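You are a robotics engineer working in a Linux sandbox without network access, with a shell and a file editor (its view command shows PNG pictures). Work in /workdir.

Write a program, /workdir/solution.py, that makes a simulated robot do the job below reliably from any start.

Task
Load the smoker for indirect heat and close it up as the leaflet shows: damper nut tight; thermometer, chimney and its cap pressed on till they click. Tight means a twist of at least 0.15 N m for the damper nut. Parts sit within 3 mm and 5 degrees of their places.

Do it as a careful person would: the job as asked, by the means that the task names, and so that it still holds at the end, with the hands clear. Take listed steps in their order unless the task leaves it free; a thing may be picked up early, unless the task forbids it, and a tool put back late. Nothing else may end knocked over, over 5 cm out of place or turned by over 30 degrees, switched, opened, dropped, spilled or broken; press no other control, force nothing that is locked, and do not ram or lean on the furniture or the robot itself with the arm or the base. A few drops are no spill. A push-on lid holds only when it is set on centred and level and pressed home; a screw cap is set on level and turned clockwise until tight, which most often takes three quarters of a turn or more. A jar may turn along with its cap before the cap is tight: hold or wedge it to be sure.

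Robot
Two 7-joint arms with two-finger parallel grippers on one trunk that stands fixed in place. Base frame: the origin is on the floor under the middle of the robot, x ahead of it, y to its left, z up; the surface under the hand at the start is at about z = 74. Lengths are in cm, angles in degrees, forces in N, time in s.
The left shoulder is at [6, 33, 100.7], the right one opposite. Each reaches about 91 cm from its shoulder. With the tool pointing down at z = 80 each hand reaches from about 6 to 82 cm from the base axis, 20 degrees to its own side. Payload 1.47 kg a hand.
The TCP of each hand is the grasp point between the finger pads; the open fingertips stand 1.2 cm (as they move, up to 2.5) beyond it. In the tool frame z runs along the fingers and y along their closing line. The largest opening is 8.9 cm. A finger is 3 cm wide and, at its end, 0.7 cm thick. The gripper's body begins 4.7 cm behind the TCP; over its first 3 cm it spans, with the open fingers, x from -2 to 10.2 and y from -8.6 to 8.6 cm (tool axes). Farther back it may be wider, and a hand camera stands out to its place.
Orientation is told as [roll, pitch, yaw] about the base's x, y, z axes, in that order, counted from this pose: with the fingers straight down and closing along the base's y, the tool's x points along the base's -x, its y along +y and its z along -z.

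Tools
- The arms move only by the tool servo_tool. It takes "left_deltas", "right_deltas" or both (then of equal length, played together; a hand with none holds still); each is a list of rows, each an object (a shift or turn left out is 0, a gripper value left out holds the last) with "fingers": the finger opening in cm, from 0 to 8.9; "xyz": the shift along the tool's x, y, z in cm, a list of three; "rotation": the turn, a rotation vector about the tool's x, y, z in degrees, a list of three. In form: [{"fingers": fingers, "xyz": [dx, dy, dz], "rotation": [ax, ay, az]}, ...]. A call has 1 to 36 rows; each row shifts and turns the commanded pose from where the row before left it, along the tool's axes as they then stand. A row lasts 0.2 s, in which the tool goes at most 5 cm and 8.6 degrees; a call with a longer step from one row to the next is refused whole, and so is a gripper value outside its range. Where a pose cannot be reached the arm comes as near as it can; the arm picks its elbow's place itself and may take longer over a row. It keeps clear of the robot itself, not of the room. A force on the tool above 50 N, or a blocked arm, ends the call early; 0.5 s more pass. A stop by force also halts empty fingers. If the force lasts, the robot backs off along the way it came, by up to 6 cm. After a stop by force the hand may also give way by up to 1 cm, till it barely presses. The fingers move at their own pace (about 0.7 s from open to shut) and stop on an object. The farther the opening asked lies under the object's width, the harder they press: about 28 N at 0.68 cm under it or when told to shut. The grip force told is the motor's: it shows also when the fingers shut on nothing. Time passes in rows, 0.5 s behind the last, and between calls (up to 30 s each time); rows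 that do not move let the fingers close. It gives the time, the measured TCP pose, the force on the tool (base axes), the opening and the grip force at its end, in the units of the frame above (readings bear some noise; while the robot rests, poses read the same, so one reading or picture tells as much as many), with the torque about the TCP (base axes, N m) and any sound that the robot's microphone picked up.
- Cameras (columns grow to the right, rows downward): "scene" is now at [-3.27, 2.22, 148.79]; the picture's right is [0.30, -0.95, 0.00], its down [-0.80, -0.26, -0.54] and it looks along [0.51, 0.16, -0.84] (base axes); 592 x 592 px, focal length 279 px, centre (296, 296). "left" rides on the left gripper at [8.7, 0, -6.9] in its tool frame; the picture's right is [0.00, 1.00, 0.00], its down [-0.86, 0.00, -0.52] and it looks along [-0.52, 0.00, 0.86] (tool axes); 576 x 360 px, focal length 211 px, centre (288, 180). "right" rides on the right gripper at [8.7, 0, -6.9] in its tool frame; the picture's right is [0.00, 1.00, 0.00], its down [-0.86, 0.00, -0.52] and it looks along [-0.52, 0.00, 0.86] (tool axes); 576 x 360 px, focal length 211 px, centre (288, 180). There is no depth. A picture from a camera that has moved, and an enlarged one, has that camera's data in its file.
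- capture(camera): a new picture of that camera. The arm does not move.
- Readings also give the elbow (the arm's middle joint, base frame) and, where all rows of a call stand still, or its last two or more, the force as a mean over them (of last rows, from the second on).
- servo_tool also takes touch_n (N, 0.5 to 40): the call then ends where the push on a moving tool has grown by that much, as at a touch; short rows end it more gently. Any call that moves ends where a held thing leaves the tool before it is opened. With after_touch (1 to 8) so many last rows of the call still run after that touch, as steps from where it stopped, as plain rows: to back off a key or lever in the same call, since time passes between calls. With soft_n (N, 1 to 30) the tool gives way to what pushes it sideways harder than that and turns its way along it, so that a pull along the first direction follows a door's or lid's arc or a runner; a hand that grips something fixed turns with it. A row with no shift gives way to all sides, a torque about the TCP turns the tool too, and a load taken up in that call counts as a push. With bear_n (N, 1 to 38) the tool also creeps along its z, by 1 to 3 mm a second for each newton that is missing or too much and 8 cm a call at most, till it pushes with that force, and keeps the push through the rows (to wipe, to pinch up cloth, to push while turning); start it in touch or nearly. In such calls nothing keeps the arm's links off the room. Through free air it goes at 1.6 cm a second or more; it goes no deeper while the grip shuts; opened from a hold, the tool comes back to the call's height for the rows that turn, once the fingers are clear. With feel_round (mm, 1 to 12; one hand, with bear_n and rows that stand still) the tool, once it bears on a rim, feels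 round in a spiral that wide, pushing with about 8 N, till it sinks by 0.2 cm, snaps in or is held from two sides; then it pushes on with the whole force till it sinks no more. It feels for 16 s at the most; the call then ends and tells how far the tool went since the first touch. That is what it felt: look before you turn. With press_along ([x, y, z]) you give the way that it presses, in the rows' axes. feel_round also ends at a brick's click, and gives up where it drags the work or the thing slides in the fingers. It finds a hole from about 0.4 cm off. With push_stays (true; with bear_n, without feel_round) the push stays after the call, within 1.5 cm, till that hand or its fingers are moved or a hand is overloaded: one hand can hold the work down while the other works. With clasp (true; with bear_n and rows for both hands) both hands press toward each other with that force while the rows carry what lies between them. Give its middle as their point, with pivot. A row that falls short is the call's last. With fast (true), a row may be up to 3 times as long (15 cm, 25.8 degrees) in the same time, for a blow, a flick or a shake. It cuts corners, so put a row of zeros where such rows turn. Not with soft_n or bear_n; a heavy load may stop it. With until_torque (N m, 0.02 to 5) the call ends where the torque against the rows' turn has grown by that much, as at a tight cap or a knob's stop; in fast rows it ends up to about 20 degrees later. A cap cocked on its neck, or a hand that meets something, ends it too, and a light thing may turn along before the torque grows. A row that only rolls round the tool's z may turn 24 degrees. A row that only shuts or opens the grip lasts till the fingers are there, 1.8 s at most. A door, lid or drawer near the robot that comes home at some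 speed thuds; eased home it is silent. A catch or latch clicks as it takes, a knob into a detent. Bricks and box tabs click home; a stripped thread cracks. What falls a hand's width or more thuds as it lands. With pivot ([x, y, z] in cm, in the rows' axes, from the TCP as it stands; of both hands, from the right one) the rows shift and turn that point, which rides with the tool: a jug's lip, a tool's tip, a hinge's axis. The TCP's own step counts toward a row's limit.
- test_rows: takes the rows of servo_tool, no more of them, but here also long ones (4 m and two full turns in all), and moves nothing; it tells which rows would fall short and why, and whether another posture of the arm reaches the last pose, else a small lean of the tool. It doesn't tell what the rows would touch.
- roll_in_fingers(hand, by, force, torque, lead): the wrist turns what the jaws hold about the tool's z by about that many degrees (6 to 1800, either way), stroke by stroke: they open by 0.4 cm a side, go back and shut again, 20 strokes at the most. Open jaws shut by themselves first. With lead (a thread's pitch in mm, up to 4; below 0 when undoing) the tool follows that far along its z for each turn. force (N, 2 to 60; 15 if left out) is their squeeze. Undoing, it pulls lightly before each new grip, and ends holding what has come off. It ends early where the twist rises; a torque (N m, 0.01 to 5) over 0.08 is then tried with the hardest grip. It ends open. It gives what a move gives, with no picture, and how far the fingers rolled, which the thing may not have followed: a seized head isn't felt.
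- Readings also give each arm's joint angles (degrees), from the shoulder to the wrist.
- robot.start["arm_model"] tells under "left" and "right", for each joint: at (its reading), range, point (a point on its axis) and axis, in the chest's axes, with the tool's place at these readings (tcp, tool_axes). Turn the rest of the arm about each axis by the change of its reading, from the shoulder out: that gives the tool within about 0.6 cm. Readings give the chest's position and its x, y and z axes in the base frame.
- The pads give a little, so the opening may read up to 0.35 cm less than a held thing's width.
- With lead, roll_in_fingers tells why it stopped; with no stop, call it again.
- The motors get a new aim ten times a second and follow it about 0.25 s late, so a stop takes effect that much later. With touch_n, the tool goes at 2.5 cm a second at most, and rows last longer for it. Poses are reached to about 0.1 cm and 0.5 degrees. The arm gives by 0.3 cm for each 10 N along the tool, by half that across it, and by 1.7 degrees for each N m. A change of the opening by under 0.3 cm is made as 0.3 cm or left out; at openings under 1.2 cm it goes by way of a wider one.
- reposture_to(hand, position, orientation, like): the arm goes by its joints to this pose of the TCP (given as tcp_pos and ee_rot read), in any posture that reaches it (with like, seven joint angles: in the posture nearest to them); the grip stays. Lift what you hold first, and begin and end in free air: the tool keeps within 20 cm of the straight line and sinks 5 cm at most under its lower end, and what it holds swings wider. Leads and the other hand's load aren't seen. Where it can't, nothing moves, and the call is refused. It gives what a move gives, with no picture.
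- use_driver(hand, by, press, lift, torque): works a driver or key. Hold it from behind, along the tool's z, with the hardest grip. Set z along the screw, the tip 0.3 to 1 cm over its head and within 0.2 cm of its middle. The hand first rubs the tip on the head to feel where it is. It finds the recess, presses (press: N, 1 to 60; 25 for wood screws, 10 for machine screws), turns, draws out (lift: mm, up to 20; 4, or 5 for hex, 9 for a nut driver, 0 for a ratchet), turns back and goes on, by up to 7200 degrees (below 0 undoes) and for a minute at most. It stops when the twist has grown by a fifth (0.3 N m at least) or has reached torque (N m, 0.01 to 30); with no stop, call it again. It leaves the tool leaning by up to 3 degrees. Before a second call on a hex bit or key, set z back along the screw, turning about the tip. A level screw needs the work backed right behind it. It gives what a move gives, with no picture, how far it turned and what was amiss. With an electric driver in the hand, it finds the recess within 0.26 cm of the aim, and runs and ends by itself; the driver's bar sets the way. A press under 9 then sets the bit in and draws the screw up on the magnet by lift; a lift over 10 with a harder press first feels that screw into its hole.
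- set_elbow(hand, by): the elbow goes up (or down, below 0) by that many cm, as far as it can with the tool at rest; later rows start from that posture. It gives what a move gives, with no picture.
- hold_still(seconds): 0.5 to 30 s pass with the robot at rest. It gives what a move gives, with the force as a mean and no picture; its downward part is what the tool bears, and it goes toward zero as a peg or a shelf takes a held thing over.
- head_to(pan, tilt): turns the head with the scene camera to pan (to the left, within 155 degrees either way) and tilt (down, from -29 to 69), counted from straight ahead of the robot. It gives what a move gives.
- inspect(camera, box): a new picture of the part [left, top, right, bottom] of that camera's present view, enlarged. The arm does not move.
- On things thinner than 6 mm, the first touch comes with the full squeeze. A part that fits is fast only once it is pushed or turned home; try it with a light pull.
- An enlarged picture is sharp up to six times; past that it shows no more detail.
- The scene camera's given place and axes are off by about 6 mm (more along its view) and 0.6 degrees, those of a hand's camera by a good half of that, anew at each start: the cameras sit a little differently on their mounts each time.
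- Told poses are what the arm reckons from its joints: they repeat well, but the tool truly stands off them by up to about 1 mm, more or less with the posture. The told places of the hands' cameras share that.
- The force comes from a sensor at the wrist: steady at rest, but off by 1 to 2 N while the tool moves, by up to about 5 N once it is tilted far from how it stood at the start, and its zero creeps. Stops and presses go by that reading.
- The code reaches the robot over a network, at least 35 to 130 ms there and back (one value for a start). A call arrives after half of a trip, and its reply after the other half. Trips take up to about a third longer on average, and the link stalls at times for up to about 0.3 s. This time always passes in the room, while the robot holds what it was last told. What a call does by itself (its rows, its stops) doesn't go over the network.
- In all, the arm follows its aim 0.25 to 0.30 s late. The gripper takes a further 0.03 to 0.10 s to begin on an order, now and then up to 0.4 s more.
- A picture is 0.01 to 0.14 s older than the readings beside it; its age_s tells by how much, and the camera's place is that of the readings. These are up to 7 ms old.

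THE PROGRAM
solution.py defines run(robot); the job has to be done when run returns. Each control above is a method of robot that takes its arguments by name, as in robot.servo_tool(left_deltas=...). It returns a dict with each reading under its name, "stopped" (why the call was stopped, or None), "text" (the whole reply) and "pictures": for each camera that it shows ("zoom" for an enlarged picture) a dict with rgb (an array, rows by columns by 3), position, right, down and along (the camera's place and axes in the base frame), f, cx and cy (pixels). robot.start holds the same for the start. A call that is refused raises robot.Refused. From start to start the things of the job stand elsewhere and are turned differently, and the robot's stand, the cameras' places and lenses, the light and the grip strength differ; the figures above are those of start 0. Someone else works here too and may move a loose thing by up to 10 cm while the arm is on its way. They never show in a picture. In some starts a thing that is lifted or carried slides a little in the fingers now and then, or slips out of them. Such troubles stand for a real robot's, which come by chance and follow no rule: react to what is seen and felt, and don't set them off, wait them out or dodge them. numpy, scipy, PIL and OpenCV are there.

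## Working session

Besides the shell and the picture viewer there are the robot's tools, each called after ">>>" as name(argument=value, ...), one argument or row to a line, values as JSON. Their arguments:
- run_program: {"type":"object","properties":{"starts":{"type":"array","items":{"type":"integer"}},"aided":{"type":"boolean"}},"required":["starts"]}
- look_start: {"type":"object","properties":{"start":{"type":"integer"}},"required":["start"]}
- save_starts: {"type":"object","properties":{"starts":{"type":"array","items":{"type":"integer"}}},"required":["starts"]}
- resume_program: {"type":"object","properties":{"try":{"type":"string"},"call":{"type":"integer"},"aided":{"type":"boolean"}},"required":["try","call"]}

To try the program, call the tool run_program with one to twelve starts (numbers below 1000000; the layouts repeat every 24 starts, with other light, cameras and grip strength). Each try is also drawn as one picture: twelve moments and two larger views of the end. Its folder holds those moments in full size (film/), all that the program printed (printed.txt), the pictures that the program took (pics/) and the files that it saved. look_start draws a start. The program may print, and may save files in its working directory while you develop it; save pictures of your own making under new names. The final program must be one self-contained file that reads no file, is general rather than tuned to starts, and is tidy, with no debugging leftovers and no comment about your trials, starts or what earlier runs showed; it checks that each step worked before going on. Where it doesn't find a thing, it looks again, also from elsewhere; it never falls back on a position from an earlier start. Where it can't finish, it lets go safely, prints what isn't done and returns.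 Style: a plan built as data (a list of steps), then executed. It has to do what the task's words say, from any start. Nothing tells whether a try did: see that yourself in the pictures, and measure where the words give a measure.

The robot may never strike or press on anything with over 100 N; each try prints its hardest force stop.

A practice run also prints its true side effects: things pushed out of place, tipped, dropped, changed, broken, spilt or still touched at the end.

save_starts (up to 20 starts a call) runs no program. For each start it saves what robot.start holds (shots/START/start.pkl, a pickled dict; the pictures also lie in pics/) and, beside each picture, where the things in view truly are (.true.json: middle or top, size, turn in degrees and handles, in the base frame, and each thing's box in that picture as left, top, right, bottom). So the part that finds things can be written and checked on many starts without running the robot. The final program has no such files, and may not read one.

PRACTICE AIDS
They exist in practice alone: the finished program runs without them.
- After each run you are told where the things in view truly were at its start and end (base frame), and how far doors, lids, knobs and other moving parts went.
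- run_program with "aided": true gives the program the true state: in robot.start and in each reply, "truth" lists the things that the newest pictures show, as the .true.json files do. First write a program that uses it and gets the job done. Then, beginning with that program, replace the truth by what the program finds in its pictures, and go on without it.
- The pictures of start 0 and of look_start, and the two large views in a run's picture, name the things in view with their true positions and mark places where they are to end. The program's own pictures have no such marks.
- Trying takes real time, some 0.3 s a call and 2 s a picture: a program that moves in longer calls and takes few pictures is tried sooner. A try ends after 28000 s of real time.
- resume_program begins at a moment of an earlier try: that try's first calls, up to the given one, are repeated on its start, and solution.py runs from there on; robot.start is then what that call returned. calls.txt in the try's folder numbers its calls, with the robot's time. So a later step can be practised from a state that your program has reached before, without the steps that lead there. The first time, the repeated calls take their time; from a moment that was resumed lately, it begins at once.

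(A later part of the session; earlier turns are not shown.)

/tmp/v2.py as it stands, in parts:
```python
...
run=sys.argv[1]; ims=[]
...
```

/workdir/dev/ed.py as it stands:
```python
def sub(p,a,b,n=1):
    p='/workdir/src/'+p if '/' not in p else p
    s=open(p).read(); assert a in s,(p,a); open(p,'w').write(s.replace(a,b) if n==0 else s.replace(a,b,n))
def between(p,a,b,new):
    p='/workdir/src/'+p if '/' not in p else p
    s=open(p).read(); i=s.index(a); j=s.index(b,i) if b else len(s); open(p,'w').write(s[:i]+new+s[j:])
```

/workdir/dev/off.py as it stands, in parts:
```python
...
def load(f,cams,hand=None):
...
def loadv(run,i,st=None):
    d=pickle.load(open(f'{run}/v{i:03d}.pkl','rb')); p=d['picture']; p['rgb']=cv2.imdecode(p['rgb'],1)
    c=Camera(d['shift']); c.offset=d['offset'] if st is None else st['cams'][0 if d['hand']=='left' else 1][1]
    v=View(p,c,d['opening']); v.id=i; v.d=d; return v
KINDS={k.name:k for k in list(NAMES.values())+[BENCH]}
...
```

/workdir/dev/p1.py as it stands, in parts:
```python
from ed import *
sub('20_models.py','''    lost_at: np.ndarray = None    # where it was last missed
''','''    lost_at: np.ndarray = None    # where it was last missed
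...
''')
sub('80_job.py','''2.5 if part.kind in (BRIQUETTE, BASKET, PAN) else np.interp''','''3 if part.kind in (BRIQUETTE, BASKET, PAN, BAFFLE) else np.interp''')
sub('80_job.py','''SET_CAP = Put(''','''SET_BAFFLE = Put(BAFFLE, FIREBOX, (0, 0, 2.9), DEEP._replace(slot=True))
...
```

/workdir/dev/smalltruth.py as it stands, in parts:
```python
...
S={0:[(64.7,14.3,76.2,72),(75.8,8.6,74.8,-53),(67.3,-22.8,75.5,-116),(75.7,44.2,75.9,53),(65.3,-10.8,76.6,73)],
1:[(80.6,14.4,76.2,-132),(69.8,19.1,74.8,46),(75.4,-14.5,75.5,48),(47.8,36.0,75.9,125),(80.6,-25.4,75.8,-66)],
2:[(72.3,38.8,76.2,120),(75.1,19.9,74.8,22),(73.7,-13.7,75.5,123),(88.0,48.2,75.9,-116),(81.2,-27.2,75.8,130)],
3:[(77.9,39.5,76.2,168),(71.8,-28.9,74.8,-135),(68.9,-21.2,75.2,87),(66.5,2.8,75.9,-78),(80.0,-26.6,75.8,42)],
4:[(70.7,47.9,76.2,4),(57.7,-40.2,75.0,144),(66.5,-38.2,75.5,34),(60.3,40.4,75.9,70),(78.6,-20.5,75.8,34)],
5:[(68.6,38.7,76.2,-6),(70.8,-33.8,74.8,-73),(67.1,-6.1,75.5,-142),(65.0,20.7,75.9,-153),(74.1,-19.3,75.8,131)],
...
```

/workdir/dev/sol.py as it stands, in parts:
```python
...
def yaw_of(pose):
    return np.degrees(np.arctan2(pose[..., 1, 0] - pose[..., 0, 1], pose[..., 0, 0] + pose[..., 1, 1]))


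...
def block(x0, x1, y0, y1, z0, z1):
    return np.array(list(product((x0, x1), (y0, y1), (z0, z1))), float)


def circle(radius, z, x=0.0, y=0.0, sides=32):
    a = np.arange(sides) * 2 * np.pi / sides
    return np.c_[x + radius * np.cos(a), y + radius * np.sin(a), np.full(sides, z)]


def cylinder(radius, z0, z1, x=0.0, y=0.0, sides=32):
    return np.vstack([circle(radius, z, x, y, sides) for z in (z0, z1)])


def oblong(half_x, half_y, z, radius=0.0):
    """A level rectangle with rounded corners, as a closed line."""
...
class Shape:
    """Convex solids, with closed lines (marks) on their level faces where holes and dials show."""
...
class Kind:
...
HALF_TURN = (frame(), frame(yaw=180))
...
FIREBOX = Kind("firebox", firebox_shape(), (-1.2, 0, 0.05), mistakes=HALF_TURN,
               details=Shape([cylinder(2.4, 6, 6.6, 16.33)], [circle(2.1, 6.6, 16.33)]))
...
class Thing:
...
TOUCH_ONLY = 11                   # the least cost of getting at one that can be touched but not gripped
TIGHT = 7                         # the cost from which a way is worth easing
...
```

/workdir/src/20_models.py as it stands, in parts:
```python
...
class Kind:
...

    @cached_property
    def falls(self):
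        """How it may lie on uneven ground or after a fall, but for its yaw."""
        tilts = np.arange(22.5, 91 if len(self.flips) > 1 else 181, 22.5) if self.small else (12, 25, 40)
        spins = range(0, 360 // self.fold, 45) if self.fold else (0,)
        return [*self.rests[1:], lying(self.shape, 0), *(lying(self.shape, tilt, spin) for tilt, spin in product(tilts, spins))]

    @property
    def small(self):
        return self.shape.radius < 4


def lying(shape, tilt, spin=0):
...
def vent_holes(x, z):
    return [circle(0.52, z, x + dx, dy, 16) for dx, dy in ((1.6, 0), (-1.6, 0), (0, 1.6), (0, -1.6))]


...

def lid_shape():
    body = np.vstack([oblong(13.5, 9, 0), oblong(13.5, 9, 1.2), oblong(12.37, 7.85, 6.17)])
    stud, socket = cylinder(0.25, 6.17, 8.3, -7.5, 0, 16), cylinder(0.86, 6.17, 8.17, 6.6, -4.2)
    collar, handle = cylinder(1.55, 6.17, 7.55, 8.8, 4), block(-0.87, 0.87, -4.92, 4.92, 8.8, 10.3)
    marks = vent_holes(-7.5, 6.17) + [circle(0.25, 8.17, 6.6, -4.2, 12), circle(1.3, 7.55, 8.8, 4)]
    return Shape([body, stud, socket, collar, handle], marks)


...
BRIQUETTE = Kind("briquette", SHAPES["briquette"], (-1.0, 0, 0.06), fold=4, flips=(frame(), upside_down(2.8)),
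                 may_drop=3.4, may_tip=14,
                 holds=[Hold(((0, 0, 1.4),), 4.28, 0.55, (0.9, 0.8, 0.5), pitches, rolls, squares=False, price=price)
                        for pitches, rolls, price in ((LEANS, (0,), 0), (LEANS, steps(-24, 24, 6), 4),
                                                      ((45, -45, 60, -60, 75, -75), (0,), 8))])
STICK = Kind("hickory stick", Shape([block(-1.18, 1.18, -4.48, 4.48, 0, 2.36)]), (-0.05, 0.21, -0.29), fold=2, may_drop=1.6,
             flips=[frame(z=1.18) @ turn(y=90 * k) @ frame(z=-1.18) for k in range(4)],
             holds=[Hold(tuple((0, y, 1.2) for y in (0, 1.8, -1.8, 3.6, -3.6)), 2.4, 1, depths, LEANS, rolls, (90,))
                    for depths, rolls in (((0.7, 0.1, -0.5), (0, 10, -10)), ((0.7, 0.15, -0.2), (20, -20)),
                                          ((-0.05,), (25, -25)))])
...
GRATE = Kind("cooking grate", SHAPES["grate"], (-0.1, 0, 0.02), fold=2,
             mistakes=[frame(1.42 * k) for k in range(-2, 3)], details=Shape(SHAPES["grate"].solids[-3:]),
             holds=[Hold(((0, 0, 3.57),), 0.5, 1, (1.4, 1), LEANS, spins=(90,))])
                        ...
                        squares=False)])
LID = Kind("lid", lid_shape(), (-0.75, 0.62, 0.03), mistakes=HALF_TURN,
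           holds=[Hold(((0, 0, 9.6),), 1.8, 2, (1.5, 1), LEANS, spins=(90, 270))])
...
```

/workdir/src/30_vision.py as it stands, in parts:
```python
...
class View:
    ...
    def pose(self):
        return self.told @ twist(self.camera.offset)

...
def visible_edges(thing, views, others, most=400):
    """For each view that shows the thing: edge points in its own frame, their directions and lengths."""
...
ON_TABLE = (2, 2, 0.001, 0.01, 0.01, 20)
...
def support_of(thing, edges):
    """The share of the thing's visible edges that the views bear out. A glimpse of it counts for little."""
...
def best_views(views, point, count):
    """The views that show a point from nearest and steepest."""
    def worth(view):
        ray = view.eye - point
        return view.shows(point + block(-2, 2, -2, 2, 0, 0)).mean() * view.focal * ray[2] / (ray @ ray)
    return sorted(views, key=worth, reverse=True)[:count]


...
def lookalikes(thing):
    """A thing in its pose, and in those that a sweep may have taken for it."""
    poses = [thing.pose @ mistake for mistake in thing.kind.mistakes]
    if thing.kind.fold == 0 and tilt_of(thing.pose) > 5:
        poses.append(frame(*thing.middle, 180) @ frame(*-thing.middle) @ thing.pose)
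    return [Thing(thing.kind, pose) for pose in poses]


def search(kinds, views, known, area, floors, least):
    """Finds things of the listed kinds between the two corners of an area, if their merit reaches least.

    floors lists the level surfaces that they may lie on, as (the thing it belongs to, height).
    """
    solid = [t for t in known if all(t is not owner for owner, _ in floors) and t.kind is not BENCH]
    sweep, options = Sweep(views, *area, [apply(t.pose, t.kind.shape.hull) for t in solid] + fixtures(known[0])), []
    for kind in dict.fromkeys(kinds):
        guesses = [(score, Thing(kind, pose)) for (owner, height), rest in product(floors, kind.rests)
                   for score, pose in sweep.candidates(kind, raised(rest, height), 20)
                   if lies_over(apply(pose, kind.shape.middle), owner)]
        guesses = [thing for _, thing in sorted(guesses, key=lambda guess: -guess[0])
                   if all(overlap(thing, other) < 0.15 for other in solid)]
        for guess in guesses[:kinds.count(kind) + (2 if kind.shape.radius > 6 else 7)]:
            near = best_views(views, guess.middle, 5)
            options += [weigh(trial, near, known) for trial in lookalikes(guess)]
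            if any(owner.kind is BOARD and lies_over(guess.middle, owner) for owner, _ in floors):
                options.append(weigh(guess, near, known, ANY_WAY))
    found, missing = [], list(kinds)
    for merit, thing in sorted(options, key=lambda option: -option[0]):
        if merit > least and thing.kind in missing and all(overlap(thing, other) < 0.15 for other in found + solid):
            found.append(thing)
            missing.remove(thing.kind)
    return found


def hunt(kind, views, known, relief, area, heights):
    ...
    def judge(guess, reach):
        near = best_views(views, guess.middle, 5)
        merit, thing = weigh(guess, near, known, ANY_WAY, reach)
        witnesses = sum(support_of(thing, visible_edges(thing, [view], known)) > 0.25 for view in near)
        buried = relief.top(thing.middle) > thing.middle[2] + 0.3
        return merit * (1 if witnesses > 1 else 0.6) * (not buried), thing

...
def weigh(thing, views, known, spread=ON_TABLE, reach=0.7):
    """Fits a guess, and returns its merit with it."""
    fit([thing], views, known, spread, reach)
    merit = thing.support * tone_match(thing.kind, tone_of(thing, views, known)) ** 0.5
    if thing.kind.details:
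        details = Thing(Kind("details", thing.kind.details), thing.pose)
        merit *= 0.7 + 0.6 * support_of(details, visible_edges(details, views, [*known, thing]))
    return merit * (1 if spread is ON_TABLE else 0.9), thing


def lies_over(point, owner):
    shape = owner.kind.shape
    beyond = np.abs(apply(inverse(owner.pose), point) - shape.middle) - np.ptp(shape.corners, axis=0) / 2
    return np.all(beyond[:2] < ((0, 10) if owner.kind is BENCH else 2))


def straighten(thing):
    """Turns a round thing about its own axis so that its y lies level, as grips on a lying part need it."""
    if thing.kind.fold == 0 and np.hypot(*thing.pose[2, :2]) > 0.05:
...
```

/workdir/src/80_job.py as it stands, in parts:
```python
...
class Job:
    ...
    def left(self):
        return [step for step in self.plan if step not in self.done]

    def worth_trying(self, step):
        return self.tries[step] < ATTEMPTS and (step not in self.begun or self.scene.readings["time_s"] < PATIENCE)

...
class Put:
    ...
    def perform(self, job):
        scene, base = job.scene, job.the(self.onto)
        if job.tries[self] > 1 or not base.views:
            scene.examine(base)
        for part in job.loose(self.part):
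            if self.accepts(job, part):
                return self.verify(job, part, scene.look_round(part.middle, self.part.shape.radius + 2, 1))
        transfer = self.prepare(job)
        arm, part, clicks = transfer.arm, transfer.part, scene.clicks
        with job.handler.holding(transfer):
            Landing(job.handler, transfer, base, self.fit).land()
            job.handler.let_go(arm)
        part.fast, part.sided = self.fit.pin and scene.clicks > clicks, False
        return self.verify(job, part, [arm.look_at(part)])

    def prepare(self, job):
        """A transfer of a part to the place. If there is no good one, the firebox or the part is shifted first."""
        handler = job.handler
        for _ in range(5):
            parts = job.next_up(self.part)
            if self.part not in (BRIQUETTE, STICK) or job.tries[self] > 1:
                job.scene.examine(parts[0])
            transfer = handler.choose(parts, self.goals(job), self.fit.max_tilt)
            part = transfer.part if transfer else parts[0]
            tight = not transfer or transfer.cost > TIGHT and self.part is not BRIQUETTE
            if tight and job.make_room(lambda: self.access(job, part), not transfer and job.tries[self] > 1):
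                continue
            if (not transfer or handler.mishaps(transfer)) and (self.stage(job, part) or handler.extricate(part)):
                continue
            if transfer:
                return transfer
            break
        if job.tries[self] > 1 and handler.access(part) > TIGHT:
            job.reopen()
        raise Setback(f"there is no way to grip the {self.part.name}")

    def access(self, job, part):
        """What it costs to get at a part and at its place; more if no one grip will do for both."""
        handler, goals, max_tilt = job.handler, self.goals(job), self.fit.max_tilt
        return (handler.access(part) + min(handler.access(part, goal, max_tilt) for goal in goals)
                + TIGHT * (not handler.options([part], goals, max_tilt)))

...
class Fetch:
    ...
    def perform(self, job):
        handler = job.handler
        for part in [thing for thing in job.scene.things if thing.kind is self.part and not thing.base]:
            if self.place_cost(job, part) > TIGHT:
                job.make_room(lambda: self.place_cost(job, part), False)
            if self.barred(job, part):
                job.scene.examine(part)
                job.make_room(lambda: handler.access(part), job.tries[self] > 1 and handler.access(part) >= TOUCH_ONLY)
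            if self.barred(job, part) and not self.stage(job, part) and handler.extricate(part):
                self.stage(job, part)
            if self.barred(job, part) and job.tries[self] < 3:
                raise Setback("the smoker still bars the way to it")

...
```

```bash
cd /workdir/dev; cat > t6.py <<'EOF'
from off import *
import os
from multiprocessing import Pool
def one(run):
    try: S=pickle.load(open(run+'/state1.pkl','rb'))
    except Exception: return ''
    T=[Thing(KINDS[x[0]],x[1]) for x in S['things'] if x[4]]
    box=[t for t in T if t.kind is FIREBOX][0]; O=[t for t in T if t is not box]
    V=[loadv(run,i,S) for i in range(1,17)]
    out=[]
    for m in HALF_TURN:
        b=Thing(FIREBOX,box.pose@m); d=Thing(Kind('d',FIREBOX.details),b.pose)
        per=[support_of(d,visible_edges(d,[v],O+[b])) for v in V]
        near=best_views(V,b.middle,5); n2=best_views(V,d.middle,4)
        out.append(f"near5 {support_of(d,visible_edges(d,near,O+[b])):.2f} own4 {support_of(d,visible_edges(d,n2,O+[b])):.2f} top {np.sort(per)[::-1][:3]}")
    return f"{run[14:]:14} {yaw_of(box.pose):4.0f} "+' | '.join(out)
with Pool(2) as p:
    for l in p.imap(one,sorted(glob.glob('/workdir/runs/03[3-8]_start*'))[::-1]):
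        if l: print(l,flush=True)
EOF
OMP_NUM_THREADS=1 timeout 60 python t6.py; python v2.py 038_start140 5 6 7 8 9 10 15 16; sed -n 418,426p ../src/30_vision.py; cat v2.py
```

```text
038_start140     91 near5 0.10 own4 0.10 top [0.21 0.1  0.09] | near5 0.82 own4 0.74 top [0.84 0.82 0.73]
038_start124     -1 near5 0.51 own4 0.48 top [0.64 0.57 0.54] | near5 0.08 own4 0.07 top [0.11 0.1  0.03]
038_start104    -90 near5 0.66 own4 0.68 top [0.74 0.71 0.63] | near5 0.11 own4 0.12 top [0.14 0.13 0.12]
038_start103     14 near5 0.57 own4 0.55 top [0.64 0.62 0.57] | near5 0.07 own4 0.07 top [0.09 0.07 0.06]
037_start121    -91 near5 0.62 own4 0.62 top [0.69 0.64 0.53] | near5 0.08 own4 0.06 top [0.08 0.08 0.03]
037_start115     -7 near5 0.51 own4 0.49 top [0.59 0.58 0.52] | near5 0.08 own4 0.08 top [0.09 0.09 0.07]
037_start112    -86 near5 0.55 own4 0.66 top [0.72 0.72 0.71] | near5 0.05 own4 0.07 top [0.08 0.08 0.05]
037_start100     -1 near5 0.53 own4 0.51 top [0.7  0.63 0.57] | near5 0.09 own4 0.07 top [0.11 0.11 0.04]
036_start2      -93 near5 0.52 own4 0.68 top [0.88 0.75 0.69] | near5 0.09 own4 0.11 top [0.12 0.12 0.09]
036_start10     -90 near5 0.62 own4 0.61 top [0.7  0.69 0.52] | near5 0.06 own4 0.07 top [0.08 0.08 0.07]
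035_start23     -87 near5 0.53 own4 0.56 top [0.68 0.67 0.62] | near5 0.08 own4 0.06 top [0.12 0.1  0.09]
035_start22     -89 near5 0.69 own4 0.68 top [0.75 0.75 0.71] | near5 0.05 own4 0.05 top [0.07 0.06 0.02]
035_start21     -90 near5 0.69 own4 0.64 top [0.75 0.66 0.63] | near5 0.09 own4 0.09 top [0.11 0.09 0.06]
035_start20     -89 near5 0.76 own4 0.66 top [0.92 0.76 0.53] | near5 0.09 own4 0.07 top [0.23 0.11 0.07]
035_start2      -92 near5 0.54 own4 0.69 top [0.93 0.73 0.68] | near5 0.09 own4 0.10 top [0.11 0.11 0.1 ]
035_start18     -90 near5 0.62 own4 0.63 top [0.7  0.68 0.56] | near5 0.08 own4 0.08 top [0.15 0.09 0.07]
035_start14     -91 near5 0.07 own4 0.10 top [0.17 0.15 0.14] | near5 0.08 own4 0.08 top [0.1  0.08 0.08]
035_start1      -91 near5 0.70 own4 0.70 top [0.8  0.73 0.61] | near5 0.10 own4 0.09 top [0.1  0.09 0.07]
033_start19      -7 near5 0.50 own4 0.49 top [0.58 0.56 0.52] | near5 0.09 own4 0.09 top [0.1  0.09 0.08]
033_start17     -89 near5 0.64 own4 0.64 top [0.69 0.66 0.59] | near5 0.04 own4 0.04 top [0.07 0.06 0.05]
033_start16     -86 near5 0.48 own4 0.53 top [0.65 0.54 0.52] | near5 0.05 own4 0.06 top [0.1  0.08 0.06]
033_start14     -89 near5 0.73 own4 0.72 top [0.82 0.77 0.65] | near5 0.06 own4 0.06 top [0.12 0.08 0.06]


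def lookalikes(thing):
    """A thing in its pose, and in those that a sweep may have taken for it."""
    poses = [thing.pose @ mistake for mistake in thing.kind.mistakes]
    if thing.kind.fold == 0 and tilt_of(thing.pose) > 5:
        poses.append(frame(*thing.middle, 180) @ frame(*-thing.middle) @ thing.pose)
    return [Thing(thing.kind, pose) for pose in poses]

import sys,pickle,cv2,numpy as np
run=sys.argv[1]; ims=[]
for i in sys.argv[2:]:
    d=pickle.load(open(f'/workdir/runs/{run}/v{int(i):03d}.pkl','rb')); im=cv2.imdecode(d['picture']['rgb'],1)[:,:,::-1].copy()
    im=cv2.resize(im,(576,360)); cv2.putText(im,i,(4,14),0,.5,(0,255,255)); ims.append(im)
while len(ims)%2: ims.append(ims[0]*0)
cv2.imwrite('/tmp/m.png',np.vstack([np.hstack(ims[i:i+2]) for i in range(0,len(ims),2)]))
```

View /tmp/m.png

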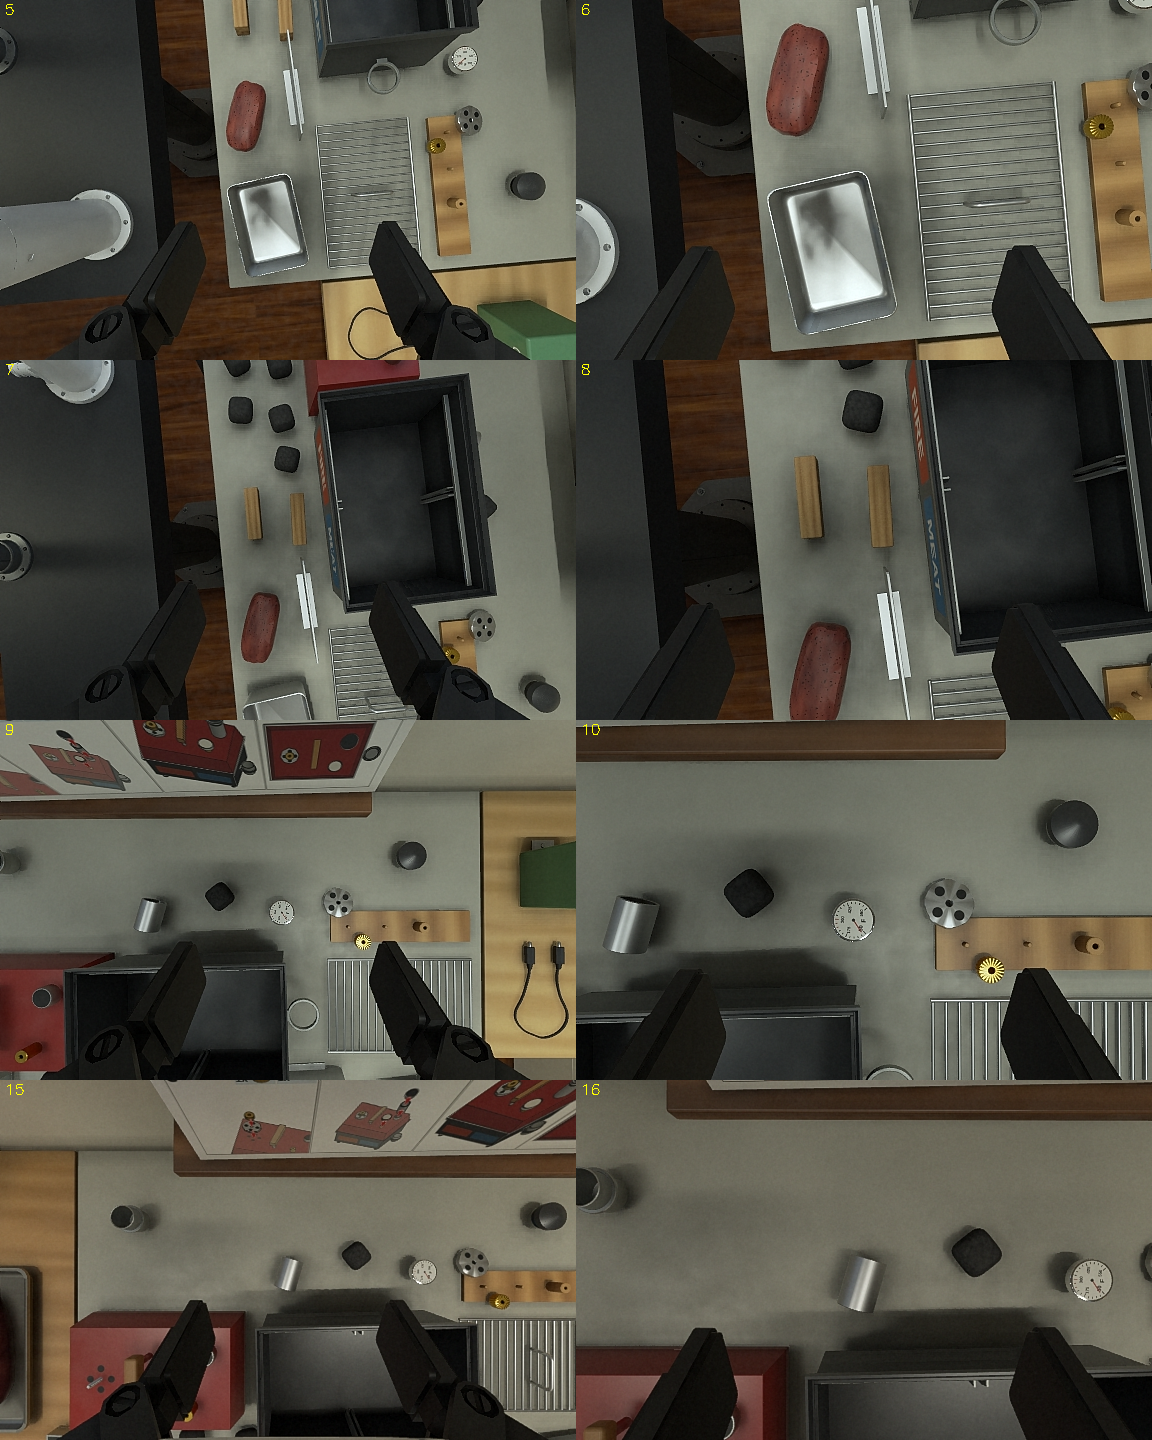

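```bash
cd /workdir/dev; cat > p2.py <<'EOF'
from ed import *
sub('30_vision.py','''            options += [weigh(trial, near, known) for trial in lookalikes(guess)]
''','''            weighed = [weigh(trial, near, known) for trial in lookalikes(guess)]
            options += [(merit * telltale(trial, views, known), trial) for merit, trial in weighed]
''')
sub('30_vision.py','''    if thing.kind.details:
        details = Thing(Kind("details", thing.kind.details), thing.pose)
        merit *= 0.7 + 0.6 * support_of(details, visible_edges(details, views, [*known, thing]))
    return merit * (1 if spread is ON_TABLE else 0.9), thing
''','''    return merit * (1 if spread is ON_TABLE else 0.9), thing


def telltale(thing, views, known):
    """A factor on a guess's merit, by how well the features show that tell it from its lookalikes."""
    if not thing.kind.details:
        return 1
    details = Thing(Kind("details", thing.kind.details), thing.pose)
    supports = [support_of(details, visible_edges(details, [view], [*known, thing])) for view in views]
    return 0.7 + 0.6 * np.mean(sorted(supports)[-3:])
''')
sub('30_vision.py','''        return merit * (1 if witnesses > 1 else 0.6) * (not buried), thing''','''        return merit * telltale(thing, near, known) * (1 if witnesses > 1 else 0.6) * (not buried), thing''')
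sub('20_models.py','''def lid_shape():
    body = np.vstack([oblong(13.5, 9, 0), oblong(13.5, 9, 1.2), oblong(12.37, 7.85, 6.17)])
    stud, socket = cylinder(0.25, 6.17, 8.3, -7.5, 0, 16), cylinder(0.86, 6.17, 8.17, 6.6, -4.2)
    collar, handle = cylinder(1.55, 6.17, 7.55, 8.8, 4), block(-0.87, 0.87, -4.92, 4.92, 8.8, 10.3)
    marks = vent_holes(-7.5, 6.17) + [circle(0.25, 8.17, 6.6, -4.2, 12), circle(1.3, 7.55, 8.8, 4)]
    return Shape([body, stud, socket, collar, handle], marks)
''','''def lid_shape(mounts_only=False):
    body = np.vstack([oblong(13.5, 9, 0), oblong(13.5, 9, 1.2), oblong(12.37, 7.85, 6.17)])
    stud, socket = cylinder(0.25, 6.17, 8.3, -7.5, 0, 16), cylinder(0.86, 6.17, 8.17, 6.6, -4.2)
    collar, handle = cylinder(1.55, 6.17, 7.55, 8.8, 4), block(-0.87, 0.87, -4.92, 4.92, 8.8, 10.3)
    marks = vent_holes(-7.5, 6.17) + [circle(0.25, 8.17, 6.6, -4.2, 12), circle(1.3, 7.55, 8.8, 4)]
    return Shape([stud, socket, collar] if mounts_only else [body, stud, socket, collar, handle], marks)
''')
sub('20_models.py','''(-0.75, 0.62, 0.03), mistakes=HALF_TURN,''','''(-0.75, 0.62, 0.03), mistakes=HALF_TURN, details=lid_shape(mounts_only=True),''')
sub('80_job.py','''    def worth_trying(self, step):''','''    @property
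    def retrying(self):
        return self.tries[self.left[0]] > 1

    def worth_trying(self, step):''')
sub('80_job.py','''            if self.part not in (BRIQUETTE, STICK) or job.tries[self] > 1:''','''            if self.part not in (BRIQUETTE, STICK) or job.retrying:''')
sub('80_job.py','''not transfer and job.tries[self] > 1):''','''not transfer and job.retrying):''')
sub('80_job.py','''        if job.tries[self] > 1 and handler.access(part) > TIGHT:''','''        if job.retrying and handler.access(part) > TIGHT:''')
sub('80_job.py','''        if job.tries[self] > 1 or not base.views:''','''        if job.retrying or not base.views:''')
sub('80_job.py','''job.tries[self] > 1 and handler.access(part) >= TOUCH_ONLY''','''job.retrying and handler.access(part) >= TOUCH_ONLY''')
EOF
python p2.py; python build.py; cat > t6.py <<'EOF'
from off import *
from multiprocessing import Pool
def one(run):
    try: S=pickle.load(open(run+'/state1.pkl','rb'))
    except Exception: return ''
    T=[Thing(KINDS[x[0]],x[1]) for x in S['things'] if x[4]]
    V=[loadv(run,i,S) for i in range(1,17)]; out=[]
    for k in (FIREBOX,LID,GRATE):
        t=[t for t in T if t.kind is k][0]; near=best_views(V,t.middle,5)
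        W=[weigh(x,near,T[:1]) for x in lookalikes(t)]
        out.append(' '.join(f"{m:.2f}>{m*telltale(x,V,T[:1]):.2f}" for m,x in W))
    return f"{run[14:]:14} "+' | '.join(out)
with Pool(2) as p:
    for l in p.imap(one,sorted(glob.glob('/workdir/runs/03[5-8]_start*'))[::-1][:12]):
        if l: print(l,flush=True)
EOF
OMP_NUM_THREADS=1 timeout 60 python t6.py; cat dry.py
```

```text
2759 lines
038_start140   0.60>0.47 0.62>0.73 | 0.63>0.75 0.47>0.35 | 0.59>0.56 0.57>0.49 0.61>0.59 0.57>0.53 0.56>0.53
038_start124   0.51>0.53 0.49>0.37 | 0.77>0.89 0.62>0.46 | 0.71>0.71 0.72>0.75 0.75>0.81 0.72>0.63 0.69>0.62
038_start104   0.54>0.61 0.53>0.41 | 0.84>1.01 0.64>0.47 | 0.69>0.65 0.70>0.67 0.74>0.79 0.71>0.64 0.69>0.60
038_start103   0.56>0.59 0.54>0.40 | 0.79>0.94 0.62>0.46 | 0.61>0.57 0.61>0.55 0.64>0.69 0.61>0.55 0.59>0.52
037_start121   0.56>0.60 0.54>0.39 | 0.61>0.74 0.57>0.41 | 0.59>0.57 0.59>0.53 0.63>0.63 0.61>0.52 0.59>0.51
037_start115   0.52>0.54 0.50>0.38 | 0.80>0.94 0.61>0.44 | 0.60>0.55 0.62>0.62 0.65>0.68 0.62>0.54 0.60>0.51
037_start112   0.58>0.66 0.57>0.42 | 0.76>0.90 0.59>0.44 | 0.62>0.62 0.65>0.62 0.67>0.74 0.64>0.60 0.62>0.56
037_start100   0.60>0.65 0.58>0.44 | 0.81>0.97 0.64>0.47 | 0.67>0.65 0.66>0.68 0.69>0.76 0.67>0.61 0.65>0.57
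036_start2     0.48>0.56 0.47>0.36 | 0.69>0.79 0.57>0.42 | 0.61>0.56 0.64>0.57 0.67>0.68 0.65>0.60 0.63>0.57
036_start10    0.55>0.59 0.53>0.39 | 0.77>0.90 0.61>0.45 | 0.59>0.55 0.59>0.55 0.62>0.65 0.60>0.51 0.58>0.52
035_start23    0.58>0.63 0.57>0.44 | 0.80>0.96 0.61>0.45 | 0.61>0.58 0.63>0.58 0.66>0.70 0.63>0.55 0.60>0.53
035_start22    0.56>0.64 0.55>0.40 | 0.81>0.96 0.62>0.46 | 0.65>0.60 0.65>0.58 0.66>0.70 0.65>0.59 0.61>0.58
"""whole job on a kinematic fake robot, no vision. dry.py [-v] layout[:seed] ..."""
from fake import *
import io,contextlib,traceback
V='-v' in sys.argv
class G: width=0; log=[]
def servo_tool(s,**k):
    if k.get('touch_n')==2.5: return {**s.read(),'stopped':'touch'}
    for h in HANDS:
        for row in k.get(h+'_deltas',[]):
            s.rows+=1; s.P[h]=s.P[h]@twist(np.r_[row.get('xyz',[0,0,0]),row.get('rotation',[0,0,0])])
            if 'fingers' in row: s.w[h]=max(row['fingers'],G.width)
    return {**s.read(),'heard':'snap' if k.get('bear_n',0)>10 else None}
Fake.servo_tool=servo_tool
Fake.roll_in_fingers=lambda s,**k:{**s.read(),'stopped':'torque asked for'}
Arm.look=lambda *a,**k:None
def refit(s,t,*a,**k): t.support=1; t.views=(1,); return True
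Scene.refit=refit; Scene.survey=lambda *a:None; sol.trace_of=lambda *a:None
Scene.examine=lambda s,t:(s.look_round(t.middle,t.kind.shape.radius+3*t.kind.small,2+t.kind.small),setattr(t,'views',(1,)))
Handler.check_load=lambda *a:None; Landing.sight=lambda s:None
def wrap(cls,name,before=None,after=None):
    f=getattr(cls,name)
    def g(*a,**k):
        if before: before(*a,**k)
        r=f(*a,**k)
        if after: after(r,*a,**k)
        return r
    setattr(cls,name,g)
def short(k): return k.name.split()[-1][:5]
def desc(x): return f"{short(x.part.kind)} {x.arm.name[0]} c{x.cost:.1f}"+(f' d{x.drop:.1f}' if x.drop else '')+f' t{tilt_of(x.origin@x.grip@DOWN):.0f}/{tilt_of(x.goal@x.carry@DOWN):.0f}'+(f' tip{tilt_of(x.goal):.0f}' if tilt_of(x.goal)>1 else '')
def onpick(s,x):
    G.width=x.hold.width
    if V or x.cost>(19 if x.part.kind is BRIQUETTE else 7): G.log.append(desc(x))
wrap(Handler,'pick',onpick,lambda *a:setattr(G,'width',0))
wrap(Handler,'grip_in_place',lambda s,p,h,*a:setattr(G,'width',h.width),lambda *a:setattr(G,'width',0))
wrap(Handler,'set_aside',lambda s,x,**k:(x.cost>4.6 or x.part.kind not in(CAP,PIPE) or len(G.job.done)<35) and G.log.append(f'STAGE@{len(G.job.done)} '+desc(x)))
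wrap(Handler,'slide_firebox',lambda s,b,g:G.log.append(f'SLIDE {(g-b.pose)[:2,3].round(1)} at {len(G.job.done)}'))
wrap(Handler,'reach',None,lambda r,s,p,g,c,o,*a:(tilt_of(r[1]@DOWN)>(15 if p.kind is BRIQUETTE else 1)) and G.log.append(f'reach {short(p.kind)} o{o} t{tilt_of(r[1]@DOWN):.0f}'))
_verify=Put.verify
def verify(step,job,part,arm,*a):
    if part.kind is BRIQUETTE:
        part.base=job.the(step.onto)
        try: job.handler.drag(part,step.seat(job,part))
        except Setback as e: G.log.append(str(e))
    return _verify(step,job,part,arm,*a)
Put.verify=verify
def gauge(s,arm):
    G.n=getattr(G,'n',0)+1
    return 0.88 if G.n%2 else 0.76
TryOn.gauge=gauge
def shuffle(job,seed):
    """moves loose things about a little, as other layouts might"""
    rng=np.random.default_rng(seed); T=job.scene.inventory; B=T[0].pose
    for t in T[1:]:
        if t.kind is BOARD: continue
        for _ in range(20):
            big=t.kind is FIREBOX; m=frame(*t.middle[:2]); new=frame(*rng.uniform(-1,1,2)*(0.5 if big else 5))@m@frame(yaw=rng.uniform(-1,1)*(12 if big else 180 if t.kind.small else 30))@inverse(m)@t.pose
            c=apply(inverse(B)@new,t.kind.shape.hull)
            rel=Relief([o for o in T if o is not t],new[:3,3])
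            if np.abs(c[:,0]).max()<31 and np.abs(c[:,1]).max()<47 and not ((c[:,0]>21.9)&(np.abs(c[:,1])<22.4)).any() and c[:,2].min()<.1 and rel.lift(new[None],t.kind.shape.surface,1.5)[0]<.05: t.pose=new; break
if __name__=='__main__':
  sol.ATTEMPTS=3
  for arg in [a for a in sys.argv[1:] if a!='-v']:
    s,*seed=map(int,arg.split(':')); job=G.job=world(s); G.log=[]; G.width=0; t0=time.time(); out=io.StringIO()
    if seed: shuffle(job,seed[0])
    with contextlib.redirect_stdout(out): job.work(); job.retire()
    bad=[l for l in out.getvalue().split('\n') if l and 'degrees off' not in l and 'cm into the' not in l and 'upside down' not in l]
    print(arg,f'{time.time()-t0:.0f}s rows {job.scene.arms[0].robot.rows}','; '.join(G.log+bad),'LEFT %d %s'%(len(job.left),[t.middle.round() for t in job.scene.inventory if t.kind is job.left[0].part][:1]) if job.left else '',flush=True)
```

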